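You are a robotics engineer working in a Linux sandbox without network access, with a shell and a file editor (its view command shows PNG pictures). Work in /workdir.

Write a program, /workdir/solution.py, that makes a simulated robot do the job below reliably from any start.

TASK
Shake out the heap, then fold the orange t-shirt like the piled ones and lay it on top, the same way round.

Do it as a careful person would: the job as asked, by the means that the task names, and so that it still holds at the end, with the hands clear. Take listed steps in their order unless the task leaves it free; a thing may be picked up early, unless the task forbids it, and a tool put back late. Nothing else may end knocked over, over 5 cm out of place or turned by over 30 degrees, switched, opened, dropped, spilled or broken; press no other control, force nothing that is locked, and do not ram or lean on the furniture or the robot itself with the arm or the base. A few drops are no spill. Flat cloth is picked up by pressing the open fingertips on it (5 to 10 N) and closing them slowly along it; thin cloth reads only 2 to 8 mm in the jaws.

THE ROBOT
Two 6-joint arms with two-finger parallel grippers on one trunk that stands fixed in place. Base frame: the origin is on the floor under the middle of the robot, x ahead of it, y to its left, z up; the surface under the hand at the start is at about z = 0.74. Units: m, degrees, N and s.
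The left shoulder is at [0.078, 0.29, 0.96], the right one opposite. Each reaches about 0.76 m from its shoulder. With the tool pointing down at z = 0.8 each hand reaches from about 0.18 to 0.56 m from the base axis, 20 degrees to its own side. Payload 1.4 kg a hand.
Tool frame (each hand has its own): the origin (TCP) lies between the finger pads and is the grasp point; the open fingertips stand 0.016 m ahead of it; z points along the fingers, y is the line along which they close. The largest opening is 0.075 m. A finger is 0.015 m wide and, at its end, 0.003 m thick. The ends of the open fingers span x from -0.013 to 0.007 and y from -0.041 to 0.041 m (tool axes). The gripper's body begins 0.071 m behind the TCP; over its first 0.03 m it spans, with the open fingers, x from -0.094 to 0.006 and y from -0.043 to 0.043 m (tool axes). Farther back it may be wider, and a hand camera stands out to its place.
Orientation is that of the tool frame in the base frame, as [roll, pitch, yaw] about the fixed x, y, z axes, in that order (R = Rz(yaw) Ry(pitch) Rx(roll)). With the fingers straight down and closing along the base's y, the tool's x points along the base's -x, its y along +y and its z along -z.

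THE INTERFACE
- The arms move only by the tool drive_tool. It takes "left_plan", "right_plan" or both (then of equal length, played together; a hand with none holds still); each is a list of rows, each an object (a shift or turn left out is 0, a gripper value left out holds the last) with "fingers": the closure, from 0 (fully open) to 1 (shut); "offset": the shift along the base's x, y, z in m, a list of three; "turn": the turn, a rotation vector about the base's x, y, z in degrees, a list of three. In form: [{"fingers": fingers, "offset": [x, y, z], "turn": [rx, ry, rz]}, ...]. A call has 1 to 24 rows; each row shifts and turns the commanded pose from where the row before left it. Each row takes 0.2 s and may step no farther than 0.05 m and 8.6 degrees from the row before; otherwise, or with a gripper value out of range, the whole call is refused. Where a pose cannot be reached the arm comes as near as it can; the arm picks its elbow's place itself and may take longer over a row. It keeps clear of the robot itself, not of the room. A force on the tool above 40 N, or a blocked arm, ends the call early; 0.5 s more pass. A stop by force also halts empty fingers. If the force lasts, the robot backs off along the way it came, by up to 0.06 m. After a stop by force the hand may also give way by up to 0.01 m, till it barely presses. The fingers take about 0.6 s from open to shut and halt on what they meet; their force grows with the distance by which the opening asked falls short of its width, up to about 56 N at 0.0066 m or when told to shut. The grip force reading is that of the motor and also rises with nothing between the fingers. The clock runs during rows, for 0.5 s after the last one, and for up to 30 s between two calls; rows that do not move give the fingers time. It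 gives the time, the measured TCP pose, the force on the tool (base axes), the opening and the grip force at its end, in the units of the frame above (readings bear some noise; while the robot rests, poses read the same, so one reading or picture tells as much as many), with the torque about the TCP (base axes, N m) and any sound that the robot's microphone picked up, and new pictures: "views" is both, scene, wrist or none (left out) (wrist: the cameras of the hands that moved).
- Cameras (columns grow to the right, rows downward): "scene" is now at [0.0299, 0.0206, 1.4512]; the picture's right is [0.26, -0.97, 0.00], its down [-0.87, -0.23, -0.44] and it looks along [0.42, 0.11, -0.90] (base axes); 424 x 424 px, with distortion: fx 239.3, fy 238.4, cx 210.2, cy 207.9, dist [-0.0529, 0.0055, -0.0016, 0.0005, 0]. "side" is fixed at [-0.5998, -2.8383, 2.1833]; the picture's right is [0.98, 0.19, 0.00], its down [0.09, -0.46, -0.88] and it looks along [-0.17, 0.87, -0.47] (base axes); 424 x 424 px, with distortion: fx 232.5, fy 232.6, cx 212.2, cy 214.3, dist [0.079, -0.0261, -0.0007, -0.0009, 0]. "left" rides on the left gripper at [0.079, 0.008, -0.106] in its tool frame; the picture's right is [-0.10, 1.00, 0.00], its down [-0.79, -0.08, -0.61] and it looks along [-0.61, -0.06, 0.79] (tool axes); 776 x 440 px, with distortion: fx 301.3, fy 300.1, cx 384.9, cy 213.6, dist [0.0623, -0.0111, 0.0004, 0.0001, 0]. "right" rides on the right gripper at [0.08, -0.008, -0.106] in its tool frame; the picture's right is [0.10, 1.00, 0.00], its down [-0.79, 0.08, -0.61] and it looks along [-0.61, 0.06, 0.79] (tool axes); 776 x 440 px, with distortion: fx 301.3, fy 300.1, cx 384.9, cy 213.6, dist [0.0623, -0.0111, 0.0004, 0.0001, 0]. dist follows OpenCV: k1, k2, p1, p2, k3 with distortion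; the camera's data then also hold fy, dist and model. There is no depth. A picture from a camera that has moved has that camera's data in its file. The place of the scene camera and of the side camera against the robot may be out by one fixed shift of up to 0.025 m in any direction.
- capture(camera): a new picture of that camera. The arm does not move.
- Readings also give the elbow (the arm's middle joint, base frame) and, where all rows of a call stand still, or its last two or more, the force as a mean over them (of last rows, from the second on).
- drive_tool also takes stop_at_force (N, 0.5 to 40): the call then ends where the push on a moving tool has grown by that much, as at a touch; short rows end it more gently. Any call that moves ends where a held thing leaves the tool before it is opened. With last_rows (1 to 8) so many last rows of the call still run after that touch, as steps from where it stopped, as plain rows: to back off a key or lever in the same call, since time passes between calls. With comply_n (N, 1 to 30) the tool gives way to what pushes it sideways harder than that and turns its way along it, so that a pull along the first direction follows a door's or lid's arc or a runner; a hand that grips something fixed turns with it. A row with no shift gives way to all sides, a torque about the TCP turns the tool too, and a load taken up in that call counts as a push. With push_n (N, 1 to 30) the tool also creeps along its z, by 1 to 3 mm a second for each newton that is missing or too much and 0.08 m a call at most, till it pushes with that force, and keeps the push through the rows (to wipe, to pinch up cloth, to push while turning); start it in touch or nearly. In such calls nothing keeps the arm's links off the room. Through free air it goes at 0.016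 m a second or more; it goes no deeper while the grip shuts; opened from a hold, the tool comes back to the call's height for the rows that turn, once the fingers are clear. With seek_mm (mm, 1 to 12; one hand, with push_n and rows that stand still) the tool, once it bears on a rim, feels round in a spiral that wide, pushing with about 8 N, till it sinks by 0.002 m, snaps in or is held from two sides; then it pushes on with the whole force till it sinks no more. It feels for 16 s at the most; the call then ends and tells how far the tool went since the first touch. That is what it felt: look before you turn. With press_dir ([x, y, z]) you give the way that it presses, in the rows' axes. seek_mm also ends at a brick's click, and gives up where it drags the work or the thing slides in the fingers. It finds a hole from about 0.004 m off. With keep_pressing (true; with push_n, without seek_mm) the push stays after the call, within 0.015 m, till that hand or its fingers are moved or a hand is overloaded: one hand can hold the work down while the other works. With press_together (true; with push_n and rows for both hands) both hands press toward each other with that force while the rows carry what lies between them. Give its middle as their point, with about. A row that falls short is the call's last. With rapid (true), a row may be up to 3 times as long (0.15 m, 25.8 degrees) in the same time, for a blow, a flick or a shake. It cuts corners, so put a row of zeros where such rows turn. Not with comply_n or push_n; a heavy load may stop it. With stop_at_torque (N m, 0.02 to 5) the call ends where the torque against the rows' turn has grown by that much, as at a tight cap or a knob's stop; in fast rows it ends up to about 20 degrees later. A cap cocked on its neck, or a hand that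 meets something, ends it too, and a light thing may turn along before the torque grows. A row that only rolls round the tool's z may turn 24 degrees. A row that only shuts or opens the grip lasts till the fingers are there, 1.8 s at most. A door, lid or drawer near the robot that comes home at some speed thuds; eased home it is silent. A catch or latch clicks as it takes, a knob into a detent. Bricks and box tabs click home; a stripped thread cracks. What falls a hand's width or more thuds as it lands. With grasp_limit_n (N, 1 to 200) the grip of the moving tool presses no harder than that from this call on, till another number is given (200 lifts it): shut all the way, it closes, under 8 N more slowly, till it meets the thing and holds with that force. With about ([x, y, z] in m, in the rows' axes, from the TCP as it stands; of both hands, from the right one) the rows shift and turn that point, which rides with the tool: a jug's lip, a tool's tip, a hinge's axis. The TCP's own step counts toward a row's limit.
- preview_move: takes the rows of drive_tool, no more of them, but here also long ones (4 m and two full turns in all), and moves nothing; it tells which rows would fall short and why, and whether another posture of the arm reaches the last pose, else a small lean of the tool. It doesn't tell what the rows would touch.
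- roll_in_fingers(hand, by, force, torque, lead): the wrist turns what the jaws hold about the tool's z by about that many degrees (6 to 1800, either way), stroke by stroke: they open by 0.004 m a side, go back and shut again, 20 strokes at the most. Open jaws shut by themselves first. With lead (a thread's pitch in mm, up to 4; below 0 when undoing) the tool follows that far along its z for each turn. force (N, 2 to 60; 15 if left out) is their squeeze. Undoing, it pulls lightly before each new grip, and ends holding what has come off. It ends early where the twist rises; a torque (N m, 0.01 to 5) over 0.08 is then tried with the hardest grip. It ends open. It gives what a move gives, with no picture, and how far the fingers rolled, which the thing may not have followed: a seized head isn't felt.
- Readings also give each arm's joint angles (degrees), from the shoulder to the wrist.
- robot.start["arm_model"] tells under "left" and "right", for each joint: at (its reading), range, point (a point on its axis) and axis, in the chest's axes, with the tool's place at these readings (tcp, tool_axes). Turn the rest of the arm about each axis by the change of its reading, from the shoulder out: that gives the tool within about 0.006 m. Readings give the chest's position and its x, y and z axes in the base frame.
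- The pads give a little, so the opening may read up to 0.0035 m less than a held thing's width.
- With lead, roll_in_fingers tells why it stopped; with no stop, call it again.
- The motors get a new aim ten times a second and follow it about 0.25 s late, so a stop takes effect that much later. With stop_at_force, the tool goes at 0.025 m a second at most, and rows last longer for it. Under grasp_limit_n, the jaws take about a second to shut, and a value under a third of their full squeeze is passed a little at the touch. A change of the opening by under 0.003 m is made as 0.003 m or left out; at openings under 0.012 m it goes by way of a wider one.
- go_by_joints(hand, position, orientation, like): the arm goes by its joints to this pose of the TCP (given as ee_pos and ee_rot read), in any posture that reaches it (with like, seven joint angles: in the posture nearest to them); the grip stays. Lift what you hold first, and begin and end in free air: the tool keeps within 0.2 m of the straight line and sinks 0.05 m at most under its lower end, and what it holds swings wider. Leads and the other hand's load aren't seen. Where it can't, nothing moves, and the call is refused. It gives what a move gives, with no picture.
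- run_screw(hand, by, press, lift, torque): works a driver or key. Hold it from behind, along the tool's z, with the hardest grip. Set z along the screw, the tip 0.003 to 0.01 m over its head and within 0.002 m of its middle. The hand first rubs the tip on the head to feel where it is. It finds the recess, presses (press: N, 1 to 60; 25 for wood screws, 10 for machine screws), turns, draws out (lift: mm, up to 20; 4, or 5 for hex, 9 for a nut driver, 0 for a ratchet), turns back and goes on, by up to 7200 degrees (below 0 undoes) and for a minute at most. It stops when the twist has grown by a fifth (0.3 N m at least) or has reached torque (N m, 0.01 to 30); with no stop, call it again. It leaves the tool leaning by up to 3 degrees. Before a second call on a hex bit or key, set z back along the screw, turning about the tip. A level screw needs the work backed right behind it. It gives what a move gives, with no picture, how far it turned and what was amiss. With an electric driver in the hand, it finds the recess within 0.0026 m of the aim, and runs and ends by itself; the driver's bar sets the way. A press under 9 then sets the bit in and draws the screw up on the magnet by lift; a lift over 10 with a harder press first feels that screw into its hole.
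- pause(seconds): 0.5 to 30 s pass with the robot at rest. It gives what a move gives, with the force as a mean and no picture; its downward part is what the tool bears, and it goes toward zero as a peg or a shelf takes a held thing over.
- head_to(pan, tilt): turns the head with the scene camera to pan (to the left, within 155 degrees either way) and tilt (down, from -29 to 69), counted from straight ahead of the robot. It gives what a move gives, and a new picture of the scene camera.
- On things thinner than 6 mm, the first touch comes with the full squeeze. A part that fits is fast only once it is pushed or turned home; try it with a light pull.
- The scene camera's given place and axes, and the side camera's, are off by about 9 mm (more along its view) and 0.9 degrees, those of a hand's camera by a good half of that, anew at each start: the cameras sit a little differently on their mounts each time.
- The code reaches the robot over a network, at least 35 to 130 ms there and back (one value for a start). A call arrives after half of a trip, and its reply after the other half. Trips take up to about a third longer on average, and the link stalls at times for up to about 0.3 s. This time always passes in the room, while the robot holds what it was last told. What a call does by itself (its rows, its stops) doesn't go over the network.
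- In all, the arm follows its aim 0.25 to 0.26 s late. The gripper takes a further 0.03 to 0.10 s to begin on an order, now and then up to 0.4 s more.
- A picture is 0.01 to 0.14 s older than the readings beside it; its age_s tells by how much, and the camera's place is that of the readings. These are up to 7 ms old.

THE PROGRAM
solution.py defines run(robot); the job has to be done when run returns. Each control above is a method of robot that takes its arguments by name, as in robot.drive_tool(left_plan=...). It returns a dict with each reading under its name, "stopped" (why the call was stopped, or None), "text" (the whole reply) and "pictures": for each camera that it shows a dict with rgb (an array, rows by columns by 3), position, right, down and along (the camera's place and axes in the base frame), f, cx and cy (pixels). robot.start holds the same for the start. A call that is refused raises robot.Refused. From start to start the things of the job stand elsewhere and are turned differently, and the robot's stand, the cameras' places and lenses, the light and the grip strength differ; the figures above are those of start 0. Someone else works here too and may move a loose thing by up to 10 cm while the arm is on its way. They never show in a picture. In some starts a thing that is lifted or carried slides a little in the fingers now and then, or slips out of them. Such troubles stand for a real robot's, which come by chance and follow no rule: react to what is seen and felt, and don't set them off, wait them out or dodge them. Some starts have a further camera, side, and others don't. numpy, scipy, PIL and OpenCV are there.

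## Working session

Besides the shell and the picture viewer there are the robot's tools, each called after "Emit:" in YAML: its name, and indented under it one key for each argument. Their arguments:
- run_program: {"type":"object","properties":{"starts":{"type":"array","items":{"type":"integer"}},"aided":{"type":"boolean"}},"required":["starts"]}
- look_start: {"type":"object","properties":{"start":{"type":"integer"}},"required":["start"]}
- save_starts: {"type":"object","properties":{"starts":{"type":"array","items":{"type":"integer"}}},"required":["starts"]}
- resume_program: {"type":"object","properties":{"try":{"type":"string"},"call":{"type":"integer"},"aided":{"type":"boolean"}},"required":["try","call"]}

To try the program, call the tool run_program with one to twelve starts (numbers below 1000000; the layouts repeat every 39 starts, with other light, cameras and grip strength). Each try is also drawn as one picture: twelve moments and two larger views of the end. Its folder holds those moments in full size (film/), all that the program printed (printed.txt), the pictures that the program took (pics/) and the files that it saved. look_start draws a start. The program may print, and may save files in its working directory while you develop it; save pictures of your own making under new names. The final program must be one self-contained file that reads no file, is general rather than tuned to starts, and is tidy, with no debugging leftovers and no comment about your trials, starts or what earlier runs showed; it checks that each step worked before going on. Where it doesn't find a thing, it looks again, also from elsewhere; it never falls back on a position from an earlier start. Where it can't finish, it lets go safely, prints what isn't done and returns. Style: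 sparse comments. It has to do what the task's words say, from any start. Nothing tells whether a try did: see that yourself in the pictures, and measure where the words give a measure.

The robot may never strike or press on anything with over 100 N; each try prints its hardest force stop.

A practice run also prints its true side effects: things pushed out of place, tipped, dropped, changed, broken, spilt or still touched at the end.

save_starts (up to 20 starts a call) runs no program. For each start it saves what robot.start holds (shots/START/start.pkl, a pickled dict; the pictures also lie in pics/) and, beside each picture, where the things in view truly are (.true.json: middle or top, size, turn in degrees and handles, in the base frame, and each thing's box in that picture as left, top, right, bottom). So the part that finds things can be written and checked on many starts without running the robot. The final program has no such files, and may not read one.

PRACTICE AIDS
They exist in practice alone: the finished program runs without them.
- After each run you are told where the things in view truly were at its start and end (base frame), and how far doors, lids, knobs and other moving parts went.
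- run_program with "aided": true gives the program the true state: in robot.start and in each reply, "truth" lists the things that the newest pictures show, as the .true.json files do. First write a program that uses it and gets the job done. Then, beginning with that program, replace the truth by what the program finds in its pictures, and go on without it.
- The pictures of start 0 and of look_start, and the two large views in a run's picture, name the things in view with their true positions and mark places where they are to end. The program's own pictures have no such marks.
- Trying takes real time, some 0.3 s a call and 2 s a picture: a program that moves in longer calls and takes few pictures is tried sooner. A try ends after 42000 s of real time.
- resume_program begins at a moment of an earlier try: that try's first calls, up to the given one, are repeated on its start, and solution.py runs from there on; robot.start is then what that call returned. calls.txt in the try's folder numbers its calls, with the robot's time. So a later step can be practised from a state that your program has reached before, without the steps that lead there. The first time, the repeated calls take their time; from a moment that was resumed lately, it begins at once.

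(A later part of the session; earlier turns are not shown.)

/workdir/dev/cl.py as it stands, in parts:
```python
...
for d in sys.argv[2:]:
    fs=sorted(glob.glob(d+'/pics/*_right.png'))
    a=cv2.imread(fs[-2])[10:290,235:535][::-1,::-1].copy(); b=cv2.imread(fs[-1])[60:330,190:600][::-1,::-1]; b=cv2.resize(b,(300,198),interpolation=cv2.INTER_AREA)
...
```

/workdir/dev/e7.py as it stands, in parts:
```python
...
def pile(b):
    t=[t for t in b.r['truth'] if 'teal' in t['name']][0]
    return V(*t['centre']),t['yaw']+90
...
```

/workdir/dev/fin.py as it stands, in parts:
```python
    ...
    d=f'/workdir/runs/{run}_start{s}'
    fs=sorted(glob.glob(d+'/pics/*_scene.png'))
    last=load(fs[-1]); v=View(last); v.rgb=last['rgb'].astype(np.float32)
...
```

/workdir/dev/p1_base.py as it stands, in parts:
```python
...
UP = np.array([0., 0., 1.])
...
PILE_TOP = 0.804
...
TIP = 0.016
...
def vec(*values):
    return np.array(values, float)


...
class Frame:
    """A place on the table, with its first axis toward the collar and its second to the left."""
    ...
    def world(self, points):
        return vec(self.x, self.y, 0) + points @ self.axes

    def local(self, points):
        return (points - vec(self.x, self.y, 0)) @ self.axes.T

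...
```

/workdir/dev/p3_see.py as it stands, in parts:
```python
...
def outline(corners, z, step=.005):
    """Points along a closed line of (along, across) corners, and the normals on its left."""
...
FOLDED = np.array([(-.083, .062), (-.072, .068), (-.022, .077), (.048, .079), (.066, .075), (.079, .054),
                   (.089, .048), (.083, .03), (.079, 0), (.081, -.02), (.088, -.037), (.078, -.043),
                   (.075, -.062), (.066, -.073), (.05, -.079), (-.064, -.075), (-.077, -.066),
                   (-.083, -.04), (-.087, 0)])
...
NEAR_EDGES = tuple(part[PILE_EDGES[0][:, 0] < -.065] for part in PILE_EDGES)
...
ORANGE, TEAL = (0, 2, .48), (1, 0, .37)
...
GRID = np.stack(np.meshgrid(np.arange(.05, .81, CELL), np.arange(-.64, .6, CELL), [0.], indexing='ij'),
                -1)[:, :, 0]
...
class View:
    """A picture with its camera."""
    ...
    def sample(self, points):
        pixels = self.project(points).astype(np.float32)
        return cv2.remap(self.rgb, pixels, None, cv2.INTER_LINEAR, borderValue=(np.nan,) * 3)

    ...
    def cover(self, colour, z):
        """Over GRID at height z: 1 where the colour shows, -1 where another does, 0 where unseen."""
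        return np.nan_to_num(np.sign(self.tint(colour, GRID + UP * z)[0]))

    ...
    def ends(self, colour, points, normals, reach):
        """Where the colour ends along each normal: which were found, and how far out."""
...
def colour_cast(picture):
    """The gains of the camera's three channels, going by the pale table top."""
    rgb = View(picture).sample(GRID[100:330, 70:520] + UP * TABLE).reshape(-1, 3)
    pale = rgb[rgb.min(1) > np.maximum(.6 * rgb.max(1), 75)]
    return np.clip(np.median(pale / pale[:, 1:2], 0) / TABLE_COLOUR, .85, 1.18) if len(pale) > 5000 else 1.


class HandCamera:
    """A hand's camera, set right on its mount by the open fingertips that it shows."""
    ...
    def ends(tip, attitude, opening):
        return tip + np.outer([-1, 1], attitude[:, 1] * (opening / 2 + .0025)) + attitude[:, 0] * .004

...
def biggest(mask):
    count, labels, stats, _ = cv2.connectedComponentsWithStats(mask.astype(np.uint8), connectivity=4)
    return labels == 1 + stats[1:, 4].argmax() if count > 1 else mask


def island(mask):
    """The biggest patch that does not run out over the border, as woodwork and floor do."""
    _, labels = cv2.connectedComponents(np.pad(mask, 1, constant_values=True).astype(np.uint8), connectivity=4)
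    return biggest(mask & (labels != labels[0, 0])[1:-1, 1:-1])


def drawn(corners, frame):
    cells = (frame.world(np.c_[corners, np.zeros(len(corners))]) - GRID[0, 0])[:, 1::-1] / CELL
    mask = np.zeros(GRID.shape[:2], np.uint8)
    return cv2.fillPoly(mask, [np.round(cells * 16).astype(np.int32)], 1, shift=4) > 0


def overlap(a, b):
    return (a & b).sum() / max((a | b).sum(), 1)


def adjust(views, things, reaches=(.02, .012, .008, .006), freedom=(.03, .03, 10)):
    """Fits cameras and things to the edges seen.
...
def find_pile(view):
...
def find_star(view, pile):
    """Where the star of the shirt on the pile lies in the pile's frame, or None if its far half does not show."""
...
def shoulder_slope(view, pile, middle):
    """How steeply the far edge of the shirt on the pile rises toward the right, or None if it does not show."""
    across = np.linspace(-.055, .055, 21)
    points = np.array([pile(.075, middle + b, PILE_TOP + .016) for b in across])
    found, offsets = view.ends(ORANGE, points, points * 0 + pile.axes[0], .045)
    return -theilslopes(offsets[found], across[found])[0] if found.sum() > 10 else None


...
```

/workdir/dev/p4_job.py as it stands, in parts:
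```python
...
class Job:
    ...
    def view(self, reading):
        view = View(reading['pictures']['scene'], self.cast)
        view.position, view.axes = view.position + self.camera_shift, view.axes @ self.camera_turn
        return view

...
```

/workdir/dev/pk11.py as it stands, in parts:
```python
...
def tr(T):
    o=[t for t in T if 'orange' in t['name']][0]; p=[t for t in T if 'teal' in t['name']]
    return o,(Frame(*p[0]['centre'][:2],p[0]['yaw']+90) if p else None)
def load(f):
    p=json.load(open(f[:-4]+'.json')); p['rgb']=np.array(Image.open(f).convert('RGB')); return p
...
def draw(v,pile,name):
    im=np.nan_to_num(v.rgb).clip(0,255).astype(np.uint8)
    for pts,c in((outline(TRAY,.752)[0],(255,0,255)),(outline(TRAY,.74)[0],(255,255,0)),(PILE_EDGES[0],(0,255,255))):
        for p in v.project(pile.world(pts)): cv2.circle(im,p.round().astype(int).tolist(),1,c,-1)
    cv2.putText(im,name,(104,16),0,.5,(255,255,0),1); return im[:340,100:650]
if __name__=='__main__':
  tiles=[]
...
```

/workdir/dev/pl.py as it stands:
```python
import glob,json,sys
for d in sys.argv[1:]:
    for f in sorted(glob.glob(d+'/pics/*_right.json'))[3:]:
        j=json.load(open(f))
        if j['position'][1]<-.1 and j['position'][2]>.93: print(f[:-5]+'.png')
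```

View /workdir/m.png

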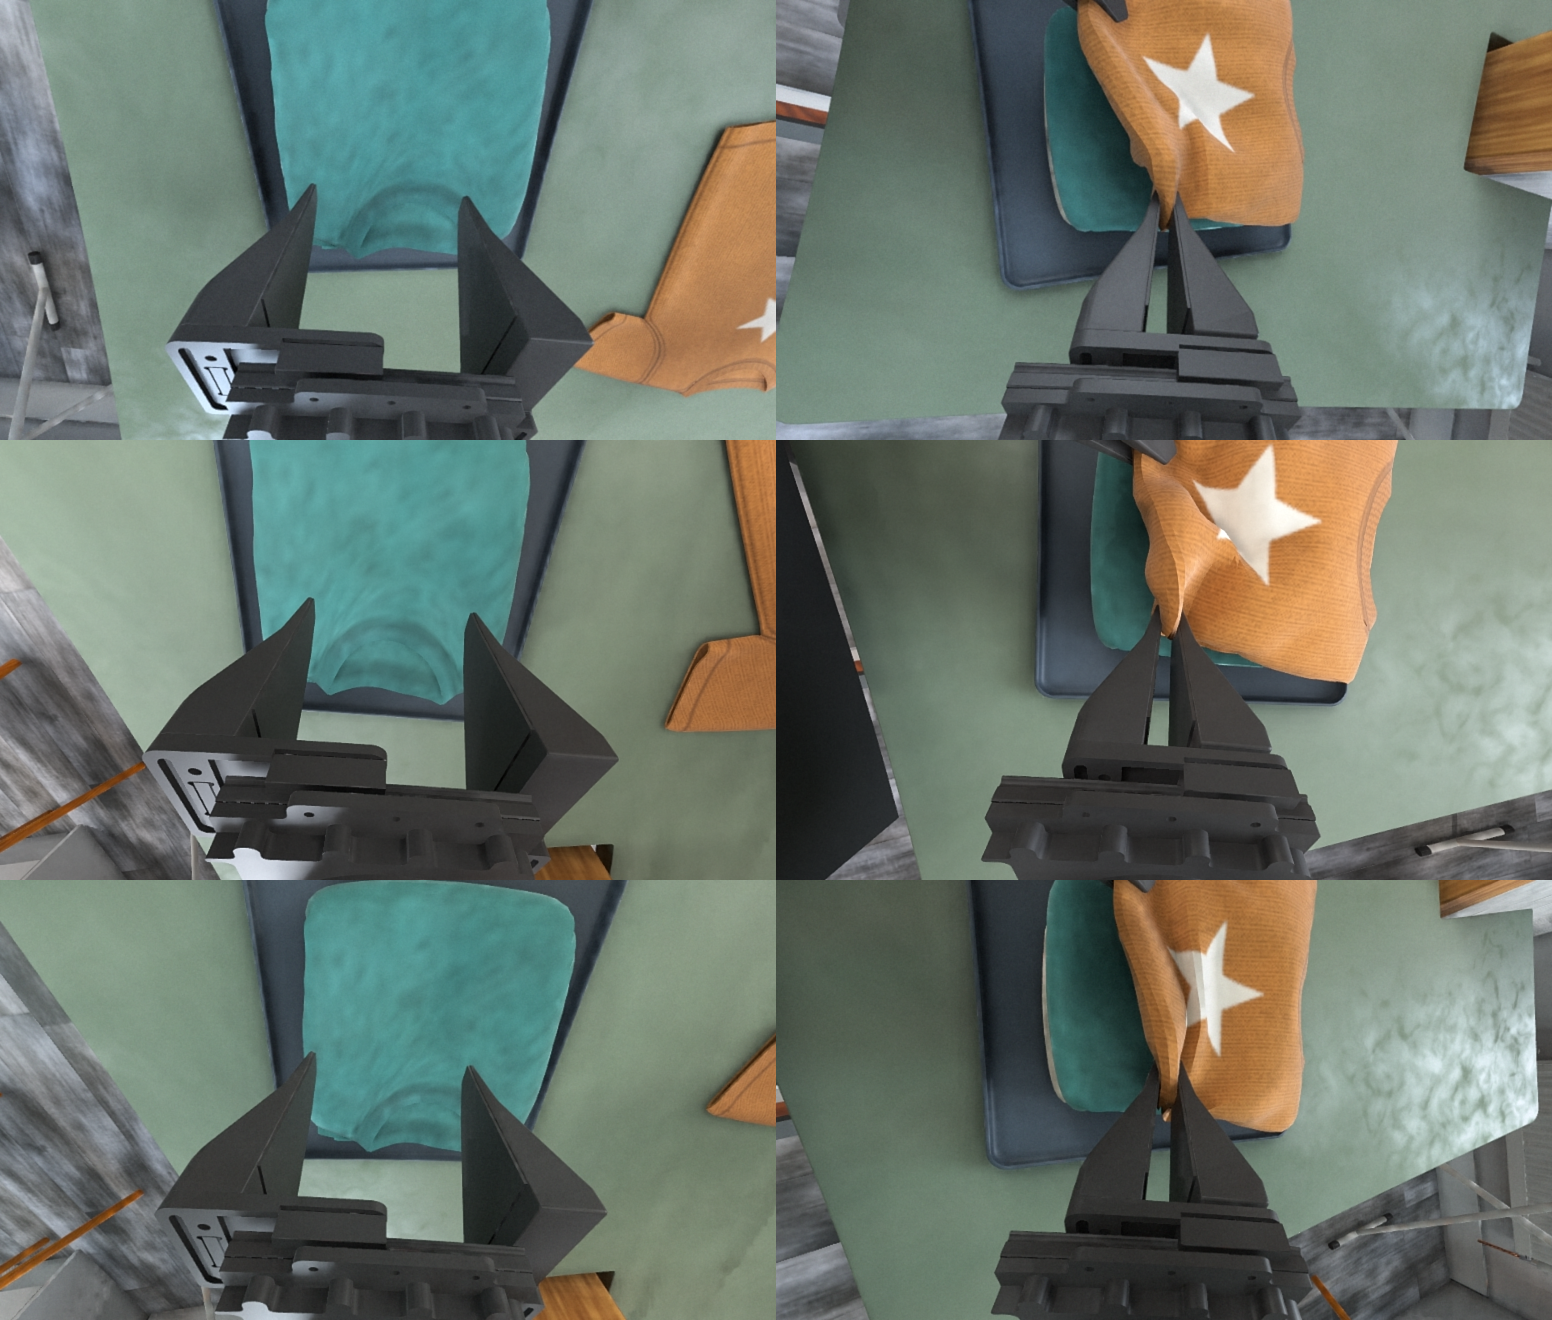

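```bash
cd /workdir; cat dev/dbg.py | sed -n 1,200p | grep -n -i -A14 "peek" | head -60; python - <<'E'
import pickle,glob
f=sorted(glob.glob('/workdir/runs/063*/peek*.pkl'))[0]; d=pickle.load(open(f,'rb')); print(d.keys()); print([t for t in d['during'] if 'orange' in t['name']] if d.get('during') else None)
print(sum(bool(pickle.load(open(f,'rb')).get('during')) for f in glob.glob('/workdir/runs/*/peek*.pkl')))
E
```

```text
dict_keys(['sight', 'shift', 'pile', 'during', 'scene', 'wrist'])
[{'name': 'orange baby t-shirt', 'centre': [0.366, -0.405, 0.825], 'corners': [[0.289, -0.366, 0.84], [0.36, -0.484, 0.866], [0.479, -0.442, 0.806], [0.397, -0.298, 0.806]], 'top_z': 0.873, 'own_corners': [[0.397, -0.382, 0.822], [0.432, -0.408, 0.817], [0.376, -0.407, 0.829], [0.378, -0.398, 0.817]], 'lies_open': 0.25, 'neck': [0.445, -0.363, 0.806]}]
112
```

```bash
cd /workdir; cat > dev/pk12.py <<'E'
src=open('/workdir/dev/pk11.py').read().split("if __name__")[0]; exec(src)
import os
def endstar(d):
    fs=sorted(glob.glob(d+'/pics/*_scene.png')); last=load(fs[-1]); pile=None
    for f in fs[1:-2][::-1]:
        p=load(f)
        if np.allclose(p['along'],last['along'],atol=.01):
            w=View(p,colour_cast(last)); q=find_pile(w)
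            if q and overlap(biggest(w.cover(TEAL,PILE_TOP-.01)>0),drawn(FOLDED,q))>.88: pile=q; break
    if pile is None: return None
    return find_star(View(last,colour_cast(last)),pile)
def prep(f):
    if f.endswith('pkl'):
        d=pickle.load(open(f,'rb')); pile=Frame(*d['pile']); o,P=tr(d['during']); P=P or pile
        n=P.local(np.array(o['neck'])); c=P.local(np.array(o['centre']))
        cam=HandCamera.__new__(HandCamera); cam.shift=d['shift']; D=os.path.dirname(f)
        cam.cast=colour_cast(load(sorted(glob.glob(D+'/pics/*_right.png'))[1])); v0=cam.view(*d['sight']); tip=d['sight'][1]
        last=f==sorted(glob.glob(D+'/peek*.pkl'))[-1]
    else:
        D=f.split('/pics/')[0]; p=load(f); v0=View(p); M=np.array([[.1,1,0],[-.79,.08,-.61],[-.61,.06,.79]]).T; att=v0.axes@np.linalg.inv(M)
        tip=v0.position-att@vec(.08,-.008,-.106-TIP); n=c=vec(np.nan,np.nan,np.nan)
        cam=HandCamera.__new__(HandCamera); cam.shift=np.zeros(3); cam.cast=colour_cast(load(sorted(glob.glob(D+'/pics/*_right.png'))[1])); v0=cam.view(p,tip,att,.008)
        s=load(D+'/pics/002_scene.png'); pile=find_pile(View(s,colour_cast(s))); 
        lay=int(D.split('start')[1])%39
        if lay<20: t=[t for t in json.load(open(f'/workdir/shots/{lay}/pics/000_scene.true.json'))['things'] if 'teal' in t['name']][0]; pile=Frame(*t['centre'][:2],t['yaw']+90)
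        last=f==sorted(glob.glob(D+'/pics/*_right.png'))[-1]
    e=endstar(D) if last else None
    return dict(name=f.split('runs/')[-1][:-4].replace('/peek',':').replace('_start','/').replace('/pics/',':').replace('_right',''),view=dict(v0.__dict__,rgb=v0.rgb.astype(np.float16)),tip=tip,pile=(pile.x,pile.y,pile.angle),n=n,c=c,end=vec(np.nan,np.nan) if e is None else e)
if __name__=='__main__':
    with Pool(4) as p: R=p.map(prep,sys.argv[1:])
    pickle.dump(R,open('/tmp/peeks.pkl','wb')); print(len(R))
E
time python dev/pk12.py $(ls runs/*/peek*.pkl) $(python dev/pl.py runs/06[456]_*)
```

```text
multiprocessing.pool.RemoteTraceback: 
"""
Traceback (most recent call last):
  File "/workdir/dev/pk12.py", line 17, in prep
    cam.cast=colour_cast(load(sorted(glob.glob(D+'/pics/*_right.png'))[1])); v0=cam.view(*d['sight']); tip=d['sight'][1]
                              ~~~~~~~~~~~~~~~~~~~~~~~~~~~~~~~~~~~~~~~~^^^
IndexError: list index out of range
"""

The above exception was the direct cause of the following exception:

Traceback (most recent call last):
  File "/workdir/dev/pk12.py", line 30, in <module>
    with Pool(4) as p: R=p.map(prep,sys.argv[1:])
                         ~~~~~^^^^^^^^^^^^^^^^^^^
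IndexError: list index out of range

real	0m20.225s
user	0m34.198s
sys	0m2.356s
```

```bash
cd /workdir; ls runs/063_start248 runs/063_start248/pics | tr '\n' ' '; ls -d runs/059* runs/060* | head -3; for r in 059 060 061 062; do d=$(ls -d runs/${r}_* | head -1); ls $d/pics | wc -l; done; cat dev/dbg.py | head -90; df -h /workdir | tail -1
```

```text
runs/063_start248: al01.jpg al02.jpg al03.jpg al04.jpg al05.jpg al06.jpg al07.jpg al08.jpg al09.jpg al10.jpg al11.jpg al12.jpg al13.jpg al14.jpg al15.jpg al16.jpg al17.jpg al18.jpg al19.jpg al20.jpg al21.jpg al22.jpg al23.jpg al24.jpg calls.txt cam.pkl film film.png log.txt ov038.jpg ov039.jpg ov052.jpg peek1.pkl peek2.pkl pics printed.txt see002.npz see003.npz see006.npz see020.npz see029.npz see043.npz see056.npz see071.npz see094.npz see107.npz solution.py state.pkl  runs/063_start248/pics: 000_left.json 000_left.png 000_right.json 000_right.png 000_scene.json 000_scene.png 000_side.json 000_side.png 002_scene.json 002_scene.png 003_left.json 003_left.png 003_right.json 003_right.png 007_scene.json 007_scene.png 011_left.json 011_left.png 011_right.json 011_right.png 011_scene.json 011_scene.png 013_left.json 013_left.png 013_right.json 013_right.png 026_scene.json 026_scene.png 038_scene.json 038_scene.png 042_left.json 042_left.png 042_right.json 042_right.png 042_scene.json 042_scene.png 044_left.json 044_left.png 044_right.json 044_right.png 047_left.json 047_left.png 047_right.json 047_right.png 050_scene.json 050_scene.png 051_scene.json 051_scene.png 056_scene.json 056_scene.png 060_left.json 060_left.png 060_right.json 060_right.png 060_scene.json 060_scene.png 062_left.json 062_left.png 062_right.json 062_right.png 065_left.json 065_left.png 065_right.json 065_right.png 068_scene.json 068_scene.png 073_scene.json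 073_scene.png 076_left.json 076_left.png 076_right.json 076_right.png 076_scene.json 076_scene.png 078_left.json 078_left.png 078_right.json 078_right.png 083_scene.json 083_scene.png 084_scene.json 084_scene.png 089_scene.json 089_scene.png 092_left.json 092_left.png 092_right.json 092_right.png 092_scene.json 092_scene.png 094_left.json 094_left.png 094_right.json 094_right.png 097_scene.json 097_scene.png 098_scene.json 098_scene.png 099_scene.json 099_scene.png 100_left.json 100_left.png 100_right.json 100_right.png 102_scene.json 102_scene.png 103_scene.json 103_scene.png 104_left.json 104_left.png 104_right.json 104_right.png 106_scene.json 106_scene.png 112_scene.json 112_scene.png 126_scene.json 126_scene.png 127_right.json 127_right.png 128_right.json 128_right.png 129_scene.json 129_scene.png runs/059_start158
runs/059_start159
runs/059_start162
0
0
0
130


# ================================================================ development only
import os, time, traceback, pickle
START = int(os.getcwd().split('start')[-1].split('_')[0]) if 'start' in os.getcwd() else 0
LOG = open('log.txt', 'w')
def log(*a): print(*a, file=LOG, flush=True)
def truth_frames(T):
    o = [t for t in T if 'orange' in t['name']]; p = [t for t in T if 'teal' in t['name']]
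    return (o[0] if o else None), (Frame(*p[0]['centre'][:2], p[0]['yaw'] + 90) if p else None)
def fs(f): return 'None' if f is None else '(%.3f %.3f %.1f)' % (f.x, f.y, f.angle)
class Spy:
    def __init__(s, robot): s.robot = robot; s.start = robot.start; s.Refused = robot.Refused; s.t0 = time.time(); s.job = None; s.n = 0; s.T = robot.start.get('truth')
    def __getattr__(s, name):
        def call(**k):
            fr = [f.name for f in traceback.extract_stack()[:-1] if f.name not in ('<module>', 'run', 'run0', 'play', 'go', '<listcomp>', 'see', 'attempt', 'shake_and_lay')]
            fr = fr[fr.index('do') + 1:] if 'do' in fr else fr[-3:]
            tag = '>'.join(fr)
            if name == 'drive_tool' and 'views' not in k:
                for key, v in SPY_VIEWS.items():
                    if tag.startswith(key[0]) and key[1] in tag: k['views'] = v
            r = getattr(s.robot, name)(**k); s.n += 1
            line = '%03d %-28s t=%.0f/%.0f' % (s.n, tag, r.get('time', 0), time.time() - s.t0)
            if name == 'drive_tool':
                for h in HANDS:
                    if h + '_plan' in k:
                        R = Rotation.from_euler('xyz', r[h + '_ee_rot'], degrees=True).as_matrix(); p = np.array(r[h + '_ee_pos']) + TIP * R[:, 2]
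                        line += ' | %s %s e%s F%s g%.4f' % (h[0], p.round(3), ((p - s.job.arms.aim[h][0]) * 1e3).round().astype(int), np.round(r.get(h + '_mean force', r[h + '_force'])).astype(int), r[h + '_finger_gap'])
            log(line)
            if r.get('stopped') or 'short by' in r.get('text', ''):
                t = [l for l in r['text'].split('\n') if 'short by' in l or 'stopped in' in l]; log('   !!', t, [(r[h + '_ee_rot'], r[h + '_joint angles']) for h in HANDS]); print('!!', s.n, tag, str(t)[2:32])
            if r.get('truth') and r.get('pictures'):
                s.T = r['truth']; o, p = truth_frames(s.T)
                if o: log('      T', 'c',  o['centre'], 'top', o['top_z'], 'open', o['lies_open'], 'neck', o['neck'], 'own', o['own_corners'], 'pile', fs(p), 'corners', o['corners'])
            return r
        return call
SPY_VIEWS = {('stack', 'swing'): 'scene', ('fold_hem', 'carry'): 'scene'}
see0 = Job.see
def see(self, scene):
    ok = see0(self, scene); pickle.dump(scene, open('see%03d.pkl' % self.robot.n, 'wb'), protocol=4) if 0 else np.savez_compressed('see%03d.npz' % self.robot.n, rgb=(scene.rgb - 3).round().clip(0, 255).astype(np.uint8), position=scene.position, axes=scene.axes, focal=scene.focal, centre=scene.centre, lens=scene.lens); sh = self.shirt; sp = sh.spread(); hv = None
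    msg = 'see: pile %s state %d area %.4f' % (fs(self.pile), self.state, sh.area)
    if sp: msg += ' spread %s ov %.3f hem %s' % (fs(sp), overlap(sh.mask, drawn(SHIRT, sp)), [round(float(sh.reach(sp, a, -1)), 3) for a in (.1, 0, -.1)])
    if .01 < sh.area < .07 and self.state != PILED: bx = sh.box(8); msg += ' box %s %.3f x %.3f' % (fs(bx[0]), 2 * bx[1], 2 * bx[2])
    if hv: msg += ' halved %s fold %.3f slope %.2f hemtips %s' % (fs(hv[0]), hv[1], hv[2], [round(float(sh.reach(hv[0], a, 1)), 3) for a in (.125, -.125)])
    if self.robot.T:
        o, p = truth_frames(self.robot.T); f = sp or (hv and hv[0])
        if p and self.pile: msg += ' | pile err %s %.1f' % ((p.local(self.pile(0, 0))[:2] * 1e3).round(), self.pile.angle - p.angle)
        if o and f: msg += ' neck %s open %.2f top %.3f hem %s' % ((f.local(np.array(o['neck']))[:2] * 1e3).round(), o['lies_open'], o['top_z'], (f.local(np.array(o['own_corners'][:2]))[:, :2] * 1e3).round().tolist())
    log('   ', msg)
    return ok
Job.see = see
init0 = Job.__init__
def init(self, robot): init0(self, robot); robot.job = self
Job.__init__ = init
run0 = run
def closeup(spy):
    job = spy.job; p = job.pile
    if spy.T: p = truth_frames(spy.T)[1] or p
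    job.arms.travel(job.arms.arrange({'right': (p(-.03, 0, .92), facing(p.angle, -5))}), views='wrist', openings=[.075])
    job.arms.travel(job.arms.arrange({'right': (p(-.03, -.1, .89), facing(80, 20))}), views='wrist')
    job.arms.park(views='scene')
    pickle.dump((job.camera_shift, job.camera_turn), open('cam.pkl', 'wb'))
    o, p = truth_frames(spy.T or [])
    if o and p: print('END c', (p.local(np.array(o['centre']))[:2] * 1e3).round(), 'top', o['top_z'], 'neck', (p.local(np.array(o['neck']))[:2] * 1e3).round())
def run(robot):
    spy = Spy(robot)
    run0(spy)
    if spy.job.state == PILED: closeup(spy)
stand0 = Job.standing
def standing(self, hand):
    t0 = time.process_time(); out = stand0(self, hand); tip, att = self.arms.pose(hand)
    log('       stand', hand, 'off', ((out[0] - tip) * 1e3).round(), 'rot(tool)', (att.T @ turn_between(att, out[1])).round(1), 'slope %.1f' % np.degrees(out[1][2, 1]), 'agree %.2f' % AG[0], 'at', out[0][:2].round(3), 'cpu %.1f' % (time.process_time() - t0))
    return out
Job.standing = standing
align0 = Shirt.align
NA = [0]; AG = [0]
def align(self, view, tip):
    out = align0(self, view, tip); im = np.ascontiguousarray(np.nan_to_num(view.rgb, nan=60).clip(0, 255).astype(np.uint8)[:, :, ::-1])
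    for x, y in out[0].project(self.rim()[0]).clip(-9, 999): cv2.circle(im, (int(x), int(y)), 1, (255, 0, 0), -1)
    AG[0] = out[1]; NA[0] += 1; cv2.imwrite('al%02d.jpg' % NA[0], im[:350]); return out
Shirt.align = align
down0 = Job.set_down
def set_down(self, wish, *a):
    log('       wish', {h: wish[h][0][:2].round(3).tolist() for h in wish}); return down0(self, wish, *a)
Job.set_down = set_down
cal0 = Job.calibrate
def calibrate(self):
    cal0(self); pickle.dump((self.camera_shift, self.camera_turn, {h: c.shift for h, c in self.cameras.items()}, self.gaze), open('state.pkl', 'wb'))
Job.calibrate = calibrate
def restore(self, run):
/dev/vda        252G  5.5G   76G   7% /ls: cannot access 'runs/059_start158/pics': No such file or directory
ls: cannot access 'runs/060_start196/pics': No such file or directory
ls: cannot access 'runs/061_start235/pics': No such file or directory
```

```bash
cd /workdir; ls runs/059_start158 | tr '\n' ' '; python - <<'E'
s=open('dev/pk12.py').read()
s=s.replace("cam.cast=colour_cast(load(sorted(glob.glob(D+'/pics/*_right.png'))[1])); v0=cam.view(*d['sight'])","cam.cast=colour_cast(d['sight'][0]); v0=cam.view(*d['sight'])")
s=s.replace("def endstar(d):\n","""def npz(f):
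    z=np.load(f); v=View.__new__(View); v.__dict__.update({k:z[k] for k in z.files}); v.rgb=v.rgb.astype(np.float32)+3; return v
def endstar(d):
    zs=sorted(glob.glob(d+'/see*.npz'))
    if zs:
        pile=find_pile(npz(zs[2])); return find_star(npz(zs[-1]),pile) if pile else None
    if not os.path.exists(d+'/pics'): return None
""")
open('dev/pk12.py','w').write(s)
E
time python dev/pk12.py $(ls runs/*/peek*.pkl) $(python dev/pl.py runs/06[456]_*)
cat > dev/pk13.py <<'E'
src=open('/workdir/dev/pk11.py').read().split("if __name__")[0]; exec(src)
R=pickle.load(open('/tmp/peeks.pkl','rb'))
TE=outline(np.array([(-.129,.116),(.131,.116),(.131,-.114),(-.129,-.114)]),.749,.008)
k=(np.abs(TE[0][:,0]-.001)<.118)|(np.abs(TE[0][:,1]-.001)<.103); k&=(TE[0][:,0]<-.12)|(TE[0][:,1]<-.11)
TE=tuple(p[k] for p in TE); SLATE=(2,1,.03)
def one(r):
    v0=View.__new__(View); v0.__dict__.update(r['view']); v0.rgb=v0.rgb.astype(np.float32); pile=Frame(*r['pile']); out=[]
    for things,reaches in (([(TEAL,NEAR_EDGES,pile)],(.02,.012,.008,.006)),([(TEAL,NEAR_EDGES,pile),(SLATE,TE,pile)],(.03,.02,.012,.008,.006))):
        v=adjust([(v0,r['tip'],vec(.006,.006,.003,3,3,3))],things,reaches,freedom=0)[0][0]
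        s=find_star(v,pile); s=vec(np.nan,np.nan) if s is None else s
        f,o=v.ends(TEAL,pile.world(NEAR_EDGES[0]),NEAR_EDGES[1]@pile.axes,.02); nn=NEAR_EDGES[1][:,0]<-.9; a=np.median(o[f&nn]) if (f&nn).any() else np.nan
        f,o=v.ends(SLATE,pile.world(TE[0]),TE[1]@pile.axes,.03); nn=TE[1][:,0]<-.9; b=np.median(o[f&nn]) if (f&nn).any() else np.nan; c=np.median(o[f&~nn]) if (f&~nn).any() else np.nan
        out.append([*s,a,b,c,f.sum()*1e-3,(shoulder_slope(v,pile,0) or np.nan)])
    return np.array(out)*1e3,draw(v,pile,r['name'])
if __name__=='__main__':
    with Pool(4) as p: O=p.map(one,R)
    pickle.dump(([{k:r[k] for k in r if k!='view'} for r in R],O),open('/tmp/pk13.pkl','wb'))
    for r,(o,_) in zip(R,O):
        if np.isfinite(r['end'][0]) and r['name'][:3]>='063': print('%-12s end %4.0f %4.0f | old %4.0f %4.0f res %3.0f %3.0f %3.0f| new %4.0f %4.0f res %3.0f %3.0f %3.0f n %2.0f'%(r['name'],*r['end']*1e3,*o[0,:5],*o[1,:6]))
    A=np.array([o for o,_ in O]); E=np.array([r['end'] for r in R])*1e3; N=np.array([r['n'] for r in R])*1e3; C=np.array([r['c'] for r in R])*1e3
    for i in(0,1):
        for nm,T in(('end',E),('neck',N),('centre',C)): print(i,nm,np.nanmean(A[:,i,:2]-T[:,:2],0).round(1),np.nanstd(A[:,i,:2]-T[:,:2],0).round(1),'spread',np.nanstd(T[:,:2],0).round(1))
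        print(' res',np.nanmean(A[:,i,2:5],0).round(1),np.nanstd(A[:,i,2:5],0).round(1))
E
time python dev/pk13.py
```

```text
al01.jpg al02.jpg al03.jpg al04.jpg al05.jpg al06.jpg al07.jpg al08.jpg al09.jpg al10.jpg al11.jpg al12.jpg al13.jpg al14.jpg al15.jpg al16.jpg al17.jpg al18.jpg al19.jpg al20.jpg al21.jpg al22.jpg al23.jpg al24.jpg al25.jpg al26.jpg calls.txt cam.pkl film.png log.txt ov043.jpg ov056.jpg peek1.pkl peek2.pkl peek3.pkl printed.txt see002.npz see003.npz see006.npz see022.npz see032.npz see047.npz see060.npz see077.npz see106.npz see119.npz solution.py state.pkl 167
063/248:2    end  -14    7 | old   -4    6 res   0  -2   4| new   -2    5 res   0   0  -0 n 26
063/303:1    end  -25   20 | old   -3   22 res  -0  -3   5| new    1   22 res  -0  -1   0 n 15
063/304:3    end  -15    5 | old  -14    3 res   0  -7  -2| new   -9    4 res   0   0  -1 n 30
063/312:3    end  -40   -5 | old  -16   -4 res   0   4   2| new  -16   -2 res  -0   0   0 n 27
063/314:2    end  -17   -5 | old   -5   -9 res   0   1   4| new   -5   -9 res  -0  -0   0 n 25
063/315:3    end  -44    4 | old  -18    3 res  -0   2  -2| new  -20    3 res  -0  -0   0 n 24
063/317:1    end  -40   -1 | old  -29    2 res   0   3   2| new  -30    1 res   0   0   0 n 30
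063/318:1    end  -32    2 | old  -24   10 res   0   1  -1| new  -22   10 res  -0  -0  -1 n 28
063/319:3    end   -3   18 | old  -14   -0 res   0  -3  10| new  -13   26 res   0   0  -0 n 29
063/322:1    end  -30   -3 | old  -28   -7 res   0  -7  -3| new  -24   -5 res   0  -0  -1 n 26
063/323:1    end  -33    6 | old   -4    7 res   0   0  -3| new   -4    9 res   0   0  -0 n 27
063/324:1    end  -43   -9 | old  -27    7 res   0   0   1| new  -27    5 res   0   0  -0 n 28
064/32:105   end  -13   15 | old   -3   15 res   0  -0   6| new   -3   17 res  -0  -0  -0 n 28
064/33:118   end  -32    4 | old  -20    2 res  -0   5   4| new  -22    4 res  -0   0   0 n 23
064/34:104   end  -20    1 | old  -15   -4 res  -0  -2  -2| new  -15   -4 res  -0  -0   0 n 21
064/35:122   end  -21   -6 | old  -17   -8 res  -0  -3  -1| new  -13   -7 res  -0   0  -0 n 29
064/36:107   end  -16    0 | old   -9    1 res  -0   2   3| new  -11    2 res  -0   0   0 n 25
064/37:106   end  -16    5 | old  -14    5 res  -0   1   3| new  -16    5 res  -0   0   0 n 27
064/38:111   end   -2   12 | old    9   14 res  -0  -1  -0| new   14   11 res  -0   0   0 n 26
064/405:116  end  -19   -1 | old   -6   -2 res   0   3   3| new   -7   -3 res   0   0   0 n 29
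064/406:106  end  -28   -5 | old  -17   -5 res   0   4   4| new  -19   -5 res  -0   0   0 n 27
064/408:108  end  -20    3 | old   -8    1 res   0  -0   3| new   -6    3 res   0   0   0 n 29
064/410:100  end  -24    3 | old  -10    6 res   0   1   6| new  -10    8 res   0   0   1 n 29
064/416:102  end   -7   15 | old   -0   12 res  -0  -0   4| new   -0   12 res  -0   0  -0 n 28
065/421:113  end  -24   -7 | old  -42    3 res  16  18  -1| new  -15   -1 res  -0  -0   0 n 29
065/428:103  end  -26    5 | old  -18    3 res  -0  -1   4| new  -18    5 res  -0  -0   0 n 27
065/429:091  end  -37    4 | old  -19    4 res  -0   0 -12| new  -17    6 res   0   0  -1 n 28
065/430:098  end  -14   -2 | old   -6    1 res   0   3   4| new   -8    2 res  -0   0   0 n 23
065/431:098  end  -16   -3 | old   -8   -4 res  -0  -0   1| new   -8   -4 res  -0  -0  -1 n 28
065/432:110  end  -40   -6 | old   -6   -0 res   0   1   5| new   -6    2 res  -0  -0   0 n 22
065/433:106  end  -38    5 | old  -15    6 res   0   2   3| new  -17    6 res  -0  -0   0 n 26
065/434:104  end  -39    1 | old  -19    3 res   0   6   5| new  -23    4 res  -0   0   0 n 26
065/435:112  end  -20    1 | old  -18   -2 res  -0  -2  -0| new  -18   -2 res   0  -0  -0 n 23
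065/436:126  end  -16  -12 | old  -21  -15 res   0  -7   4| new  -17  -16 res   0  -0   0 n 28
065/437:104  end  -16   -4 | old   -9   -7 res   0   5   3| new  -12   -5 res  -0   0   0 n 27
065/438:135  end  -15   -6 | old  -14    7 res  -0  -7   4| new   -9    4 res  -0   0   1 n 27
066/439:106  end  -28  -11 | old  -22  -10 res  -0  -4   5| new  -22  -10 res  -0   0   0 n 28
066/440:113  end  -28    0 | old  -11    8 res   0  -0  -2| new   -8   11 res   0   0   0 n 26
066/441:114  end  -22   -1 | old   -9    5 res  -0   4   4| new  -13    4 res  -0   0   0 n 26
066/442:117  end  -39   -4 | old  -19   -2 res   0   2   2| new  -21   -1 res  -0  -0   0 n 25
066/443:095  end  -13   -9 | old   -8    2 res   0  -1  -8| new   -5   -2 res   1  -0  -1 n 27
066/448:108  end    0    0 | old  -17   -6 res   0  -3   2| new  -14   -3 res  -0   0  -1 n 27
066/450:107  end  -15    4 | old  -17    3 res  -0   1   4| new  -17    3 res   0   0   0 n 26
066/451:115  end  -20   -6 | old  -20    2 res   0  -1 -13| new  -21   -4 res  -0   0   0 n 22
066/452:108  end  -30    4 | old  -26   -5 res  -0  -2  -3| new  -25   -3 res  -0  -0   0 n 23
066/475:102  end   -0    6 | old  -18    1 res  -0  -8  -7| new   -3   11 res   0   0  -1 n 30
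066/477:116  end  -11    2 | old   -8    6 res  -0  -8  -0| new   -5    5 res  -0  -0  -0 n 31
0 end [ 9.6 -0.2] [10.2  5.9] spread [11.1  8.2]
0 neck [-105.5    3.1] [ 6.7 13.2] spread [11.1 17.7]
0 centre [-14.6  -0.2] [6.3 7.4] spread [10.   7.1]
 res [ 0.1 -0.5 -0.3] [1.3 3.9 5.4]
1 end [10.6  0.8] [9.2 5.4] spread [11.1  8.2]
1 neck [-104.9    4.8] [ 6.5 13.5] spread [11.1 17.7]
1 centre [-14.    1.5] [6.  6.8] spread [10.   7.1]
 res [-0.   0.  -0.1] [0.2 0.2 0.6]
real	0m20.594s
user	0m33.484s
sys	0m2.483s

real	0m23.449s
user	0m43.102s
sys	0m1.127s
```

```bash
cd /workdir; cat > dev/pk14.py <<'E'
src=open('/workdir/dev/pk13.py').read().split("def one(")[0]; exec(src)
import re
def one(r):
    v0=View.__new__(View); v0.__dict__.update(r['view']); v0.rgb=v0.rgb.astype(np.float32); pile=Frame(*r['pile'])
    vo=adjust([(v0,r['tip'],vec(.006,.006,.003,3,3,3))],[(TEAL,NEAR_EDGES,pile)],freedom=0)[0][0]; so=find_star(vo,pile)
    v=adjust([(v0,r['tip'],vec(.006,.006,.003,3,3,3))],[(TEAL,NEAR_EDGES,pile),(SLATE,TE,pile)],(.03,.02,.012,.008,.006),freedom=0)[0][0]
    s=find_star(v,pile)
    if s is None: return None
    tip=pile.local(v.position+v.axes@v0.axes.T@(r['tip']-v0.position))
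    z=PILE_TOP+.02; rgb=v.sample(GRID+UP*z); orange=(v.cover(ORANGE,z)>0)&drawn(1.2*FOLDED,pile)
    L=pile.local(GRID); white=~orange&(rgb.min(-1)>.5*np.median(rgb[orange,0]))&(np.abs(L[...,1]-s[1])<.03)&(np.abs(L[...,0]-s[0]-.02)<.042)
    white=biggest(white); st=np.sort(L[white][:,0])[-6] if white.sum()>10 else np.nan
    across=np.linspace(-.055,.055,21); points=np.array([pile(.075,s[1]+b,PILE_TOP+.016) for b in across]); f,o=v.ends(ORANGE,points,points*0+pile.axes[0],.045)
    mid=np.abs(across)<.02
    e=np.median(o[f]) if f.sum()>5 else np.nan; em=np.median(o[f&mid]) if (f&mid).any() else np.nan; ex=np.sort(o[f])[-2] if f.sum()>5 else np.nan
    run,n=r['name'].split(':')[0].split('/'); t=open(f'/workdir/runs/{run}_start{n}/printed.txt').read(); m=re.search(r'END c \[ *(\S+) +(\S+?) *\] top (\S+) neck \[ *(\S+)',t)
    return dict(name=r['name'],star=s[0],old=np.nan if so is None else so[0],hand=tip[0],hz=tip[2],tipa=st,edge=e,emid=em,emax=ex,cam=pile.local(v.position)[0],end=r['end'][0],endc=float(m[1])*1e-3 if m and np.isfinite(r['end'][0]) else np.nan,endn=float(m[4])*1e-3 if m and np.isfinite(r['end'][0]) else np.nan,n=r['n'][0],nz=r['n'][2],c=r['c'][0])
if __name__=='__main__':
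    with Pool(4) as p: O=[o for o in p.map(one,R) if o]
    pickle.dump(O,open('/tmp/pk14.pkl','wb'))
E
python dev/pk14.py; cat > /tmp/rg.py <<'E'
import pickle,numpy as np,itertools
O=pickle.load(open('/tmp/pk14.pkl','rb')); D={k:np.array([o[k] for o in O])*1e3 for k in O[0] if k!='name'}
D['pull']=np.where(D['old']+16>8,.6*(D['old']+16),0); D['nu']=D['n']+np.maximum(810-D['nz'],0)*.7
for k,v in D.items(): print(k,'%.0f±%.1f'%(np.nanmean(v),np.nanstd(v)),end='; ')
print()
for y in('end','endc','endn','nu'):
    res=[]
    for n in(1,2,3):
        for fs in itertools.combinations(['star','hand','hz','tipa','edge','emid','emax','cam'],n):
            fs=fs+(('pull',) if y!='nu' else ()); X=np.c_[tuple(D[f] for f in fs)+(np.ones(len(O)),)]; k=np.isfinite(X).all(1)&np.isfinite(D[y]); b=np.linalg.lstsq(X[k],D[y][k],rcond=None)[0]
            res.append((n,round(np.std(X[k]@b-D[y][k]),1),fs,b.round(2).tolist(),int(k.sum())))
    for n in(1,2,3):
        for r in sorted(x for x in res if x[0]==n)[:3]: print(y,*r[1:])
E
python /tmp/rg.py
```

```text
star -18±9.5; old -19±9.9; hand -44±10.1; hz 844±6.4; tipa 19±11.2; edge -1±9.7; emid -2±9.6; emax 9±10.6; cam -91±13.7; end -25±11.1; endc -9±9.9; endn 86±11.3; n 85±11.1; nz 802±5.7; c -6±10.0; pull 1±2.5; nu 91±14.2; 
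end 8.5 ('star', 'pull') [1.18, -1.46, -6.18] 94
end 9.7 ('tipa', 'pull') [0.6, -0.22, -38.51] 94
end 10.3 ('hand', 'pull') [0.35, 0.37, -10.83] 94
end 8.0 ('star', 'emax', 'pull') [1.32, -0.29, -1.5, -0.88] 94
end 8.1 ('star', 'edge', 'pull') [1.38, -0.31, -1.53, -2.66] 94
end 8.2 ('star', 'hz', 'pull') [1.25, -0.37, -1.51, 310.43] 94
end 7.6 ('star', 'emax', 'cam', 'pull') [1.27, -0.32, 0.18, -1.58, 15.24] 94
end 7.6 ('star', 'hz', 'emax', 'pull') [1.4, -0.39, -0.3, -1.54, 329.71] 94
end 7.7 ('star', 'hand', 'emax', 'pull') [1.24, 0.25, -0.33, -1.67, 8.87] 94
endc 8.6 ('hand', 'pull') [0.53, -0.09, 15.19] 51
endc 8.8 ('star', 'pull') [0.67, -0.73, 2.39] 51
endc 9.0 ('hz', 'pull') [-0.53, 0.93, 439.42] 51
endc 8.0 ('hand', 'hz', 'pull') [0.49, -0.46, 0.17, 404.31] 51
endc 8.0 ('star', 'hand', 'pull') [0.52, 0.44, -1.06, 19.99] 51
endc 8.0 ('star', 'hz', 'pull') [0.67, -0.54, -0.52, 455.93] 51
endc 7.3 ('star', 'hand', 'hz', 'pull') [0.54, 0.39, -0.48, -0.83, 424.69] 51
endc 7.4 ('star', 'hz', 'cam', 'pull') [0.61, -0.57, 0.24, -0.59, 502.01] 51
endc 7.5 ('star', 'hand', 'emax', 'pull') [0.68, 0.46, -0.34, -1.13, 26.26] 51
endn 7.9 ('star', 'pull') [1.27, -1.93, 107.32] 51
endn 9.4 ('tipa', 'pull') [0.77, -0.84, 69.6] 51
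endn 10.6 ('emid', 'pull') [0.44, 0.34, 86.36] 51
endn 7.3 ('star', 'hz', 'pull') [1.28, -0.45, -1.75, 485.71] 51
endn 7.6 ('star', 'emax', 'pull') [1.41, -0.28, -1.97, 111.99] 51
endn 7.7 ('star', 'edge', 'pull') [1.45, -0.28, -1.95, 109.9] 51
endn 7.0 ('star', 'hz', 'emax', 'pull') [1.39, -0.41, -0.23, -1.8, 456.45] 51
endn 7.2 ('star', 'hz', 'cam', 'pull') [1.26, -0.46, 0.07, -1.77, 498.75] 51
endn 7.2 ('star', 'hz', 'edge', 'pull') [1.41, -0.42, -0.21, -1.77, 462.12] 51
nu 8.0 ('star',) [1.27, 115.92] 112
nu 9.0 ('tipa',) [1.02, 73.44] 112
nu 12.3 ('emid',) [0.85, 94.37] 112
nu 7.6 ('star', 'hz') [1.3, -0.38, 437.31] 112
nu 7.8 ('star', 'emax') [1.36, -0.22, 119.52] 112
nu 7.8 ('star', 'tipa') [0.98, 0.28, 105.44] 112
nu 7.4 ('star', 'hz', 'emax') [1.38, -0.36, -0.2, 422.03] 112
nu 7.5 ('star', 'hand', 'hz') [1.37, -0.12, -0.4, 452.17] 112
nu 7.5 ('star', 'hz', 'edge') [1.39, -0.36, -0.15, 422.1] 112
```

```bash
cd /workdir; cat > dev/pk15.py <<'E'
src=open('/workdir/dev/pk12.py').read().split("def prep")[0]; exec(src)
O=[o for o in pickle.load(open('/tmp/pk14.pkl','rb')) if np.isfinite(o['end'])]
def one(o):
    run,n=o['name'].split(':')[0].split('/'); d=f'/workdir/runs/{run}_start{n}'; zs=sorted(glob.glob(d+'/see*.npz'))
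    if zs: pile=find_pile(npz(zs[2])); w=npz(zs[-1])
    else:
        fs=sorted(glob.glob(d+'/pics/*_scene.png')); last=load(fs[-1])
        for f in fs[1:-2][::-1]:
            p=load(f)
            if np.allclose(p['along'],last['along'],atol=.01):
                w=View(p,colour_cast(last)); pile=find_pile(w)
                if pile and overlap(biggest(w.cover(TEAL,PILE_TOP-.01)>0),drawn(FOLDED,pile))>.88: break
        w=View(last,colour_cast(last))
    m=binary_fill_holes(island((w.cover(ORANGE,PILE_TOP+.006)>0)&(w.cover(ORANGE,PILE_TOP+.016)>0))); c=pile.local(GRID[m])[:,:2]
    lo,hi=np.percentile(c,[.2,99.8],axis=0); N=160; r=.125; a,b=np.meshgrid(np.linspace(r,-r,N),np.linspace(r,-r,N),indexing='ij')
    im=np.nan_to_num(w.sample(pile.world(np.dstack([a,b,0*a+.815])))).clip(0,255).astype(np.uint8)
    cv2.polylines(im,[np.round((r-FOLDED[:,::-1])/(2*r)*(N-1)).astype(np.int32)],True,(0,255,255),1)
    cv2.putText(im,'%s s%.0f h%.0f e%.0f'%(n,o['star']*1e3,o['hand']*1e3,o['end']*1e3),(2,11),0,.4,(255,255,0),1)
    return dict(o,near=-.087-lo[0],far=hi[0]-.089,im=im)
with Pool(4) as p: O=p.map(one,O)
pickle.dump(O,open('/tmp/pk15.pkl','wb'))
O.sort(key=lambda o:o['hand']); T=[o['im'] for o in O[:20]+O[-30:]]
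Image.fromarray(np.vstack([np.hstack(T[i:i+10]) for i in range(0,50,10)])).save('/workdir/m.png')
D={k:np.array([o[k] for o in O])*1e3 for k in O[0] if k not in('name','im')}; D['pull']=np.where(D['old']+16>8,.6*(D['old']+16),0)
import itertools
for y in('near','far'):
    print(y,D[y].mean().round(1),D[y].std().round(1),np.percentile(D[y],[0,5,95,100]).round())
    for fs in(('star',),('hand',),('star','hand'),('star','hand','hz'),('end',)):
        X=np.c_[tuple(D[f] for f in fs+('pull',))+(np.ones(len(O)),)]; k=np.isfinite(X).all(1); b=np.linalg.lstsq(X[k],D[y][k],rcond=None)[0]; print('  ',fs,b.round(2),np.std(X[k]@b-D[y][k]).round(1))
print(np.sort(D['end']).round().astype(int))
E
python dev/pk15.py
```

```text
near 1.5 10.0 [-31. -14.  16.  34.]
   ('star',) [-0.57  0.21 -6.92] 9.0
   ('hand',) [ -0.63  -0.   -24.63] 7.6
   ('star', 'hand') [ -0.34  -0.58   0.61 -28.3 ] 7.3
   ('star', 'hand', 'hz') [  -0.4    -0.54    0.24    0.61 -231.93] 7.2
   ('end',) [ -0.69  -0.32 -15.17] 6.1
far -3.4 7.9 [-41. -18.   6.  19.]
   ('star',) [ 0.74 -0.93  8.28] 6.5
   ('hand',) [0.27 0.15 7.5 ] 7.3
   ('star', 'hand') [ 0.67  0.17 -1.05 14.67] 6.3
   ('star', 'hand', 'hz') [ 7.3000e-01  1.3000e-01 -2.4000e-01 -1.0500e+00  2.1448e+02] 6.1
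   ('end',) [0.53 0.07 9.77] 5.1
[-66 -49 -49 -44 -43 -40 -40 -40 -40 -39 -39 -38 -38 -37 -37 -36 -35 -35
 -34 -33 -33 -33 -32 -32 -31 -31 -30 -30 -30 -30 -28 -28 -28 -28 -28 -28
 -27 -27 -26 -26 -26 -25 -25 -25 -24 -24 -24 -24 -24 -24 -22 -22 -22 -22
 -22 -22 -21 -20 -20 -20 -20 -20 -20 -20 -20 -20 -19 -18 -18 -18 -17 -17
 -16 -16 -16 -16 -16 -16 -15 -15 -15 -14 -14 -13 -13 -13 -12 -11 -11  -7
  -3  -2   0   0]
```

View /workdir/m.png

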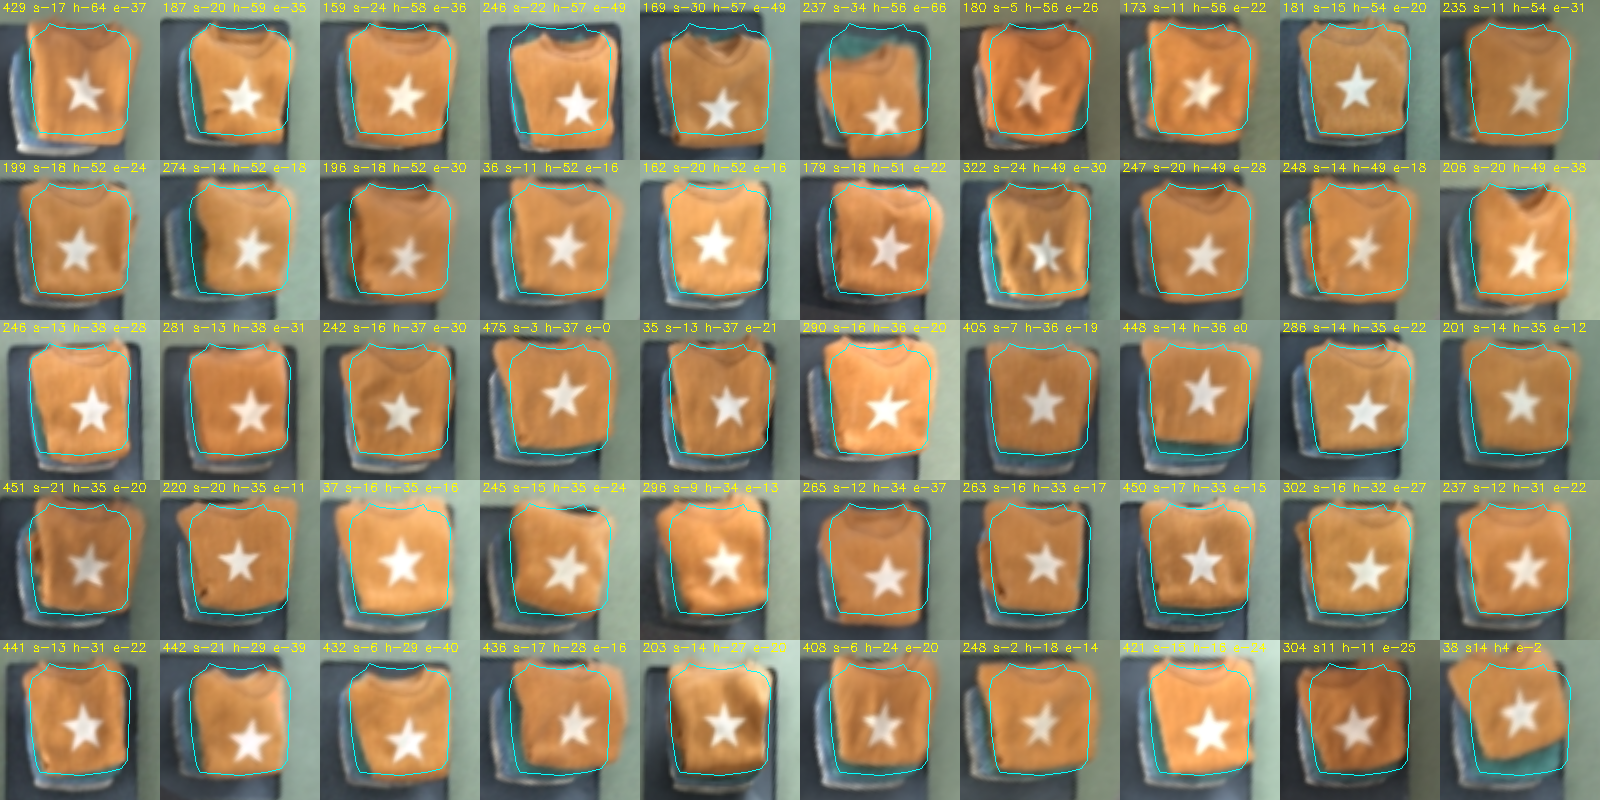

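```bash
cd /workdir; python dev/sp.py runs/066_*
```

```text
(no output)
```

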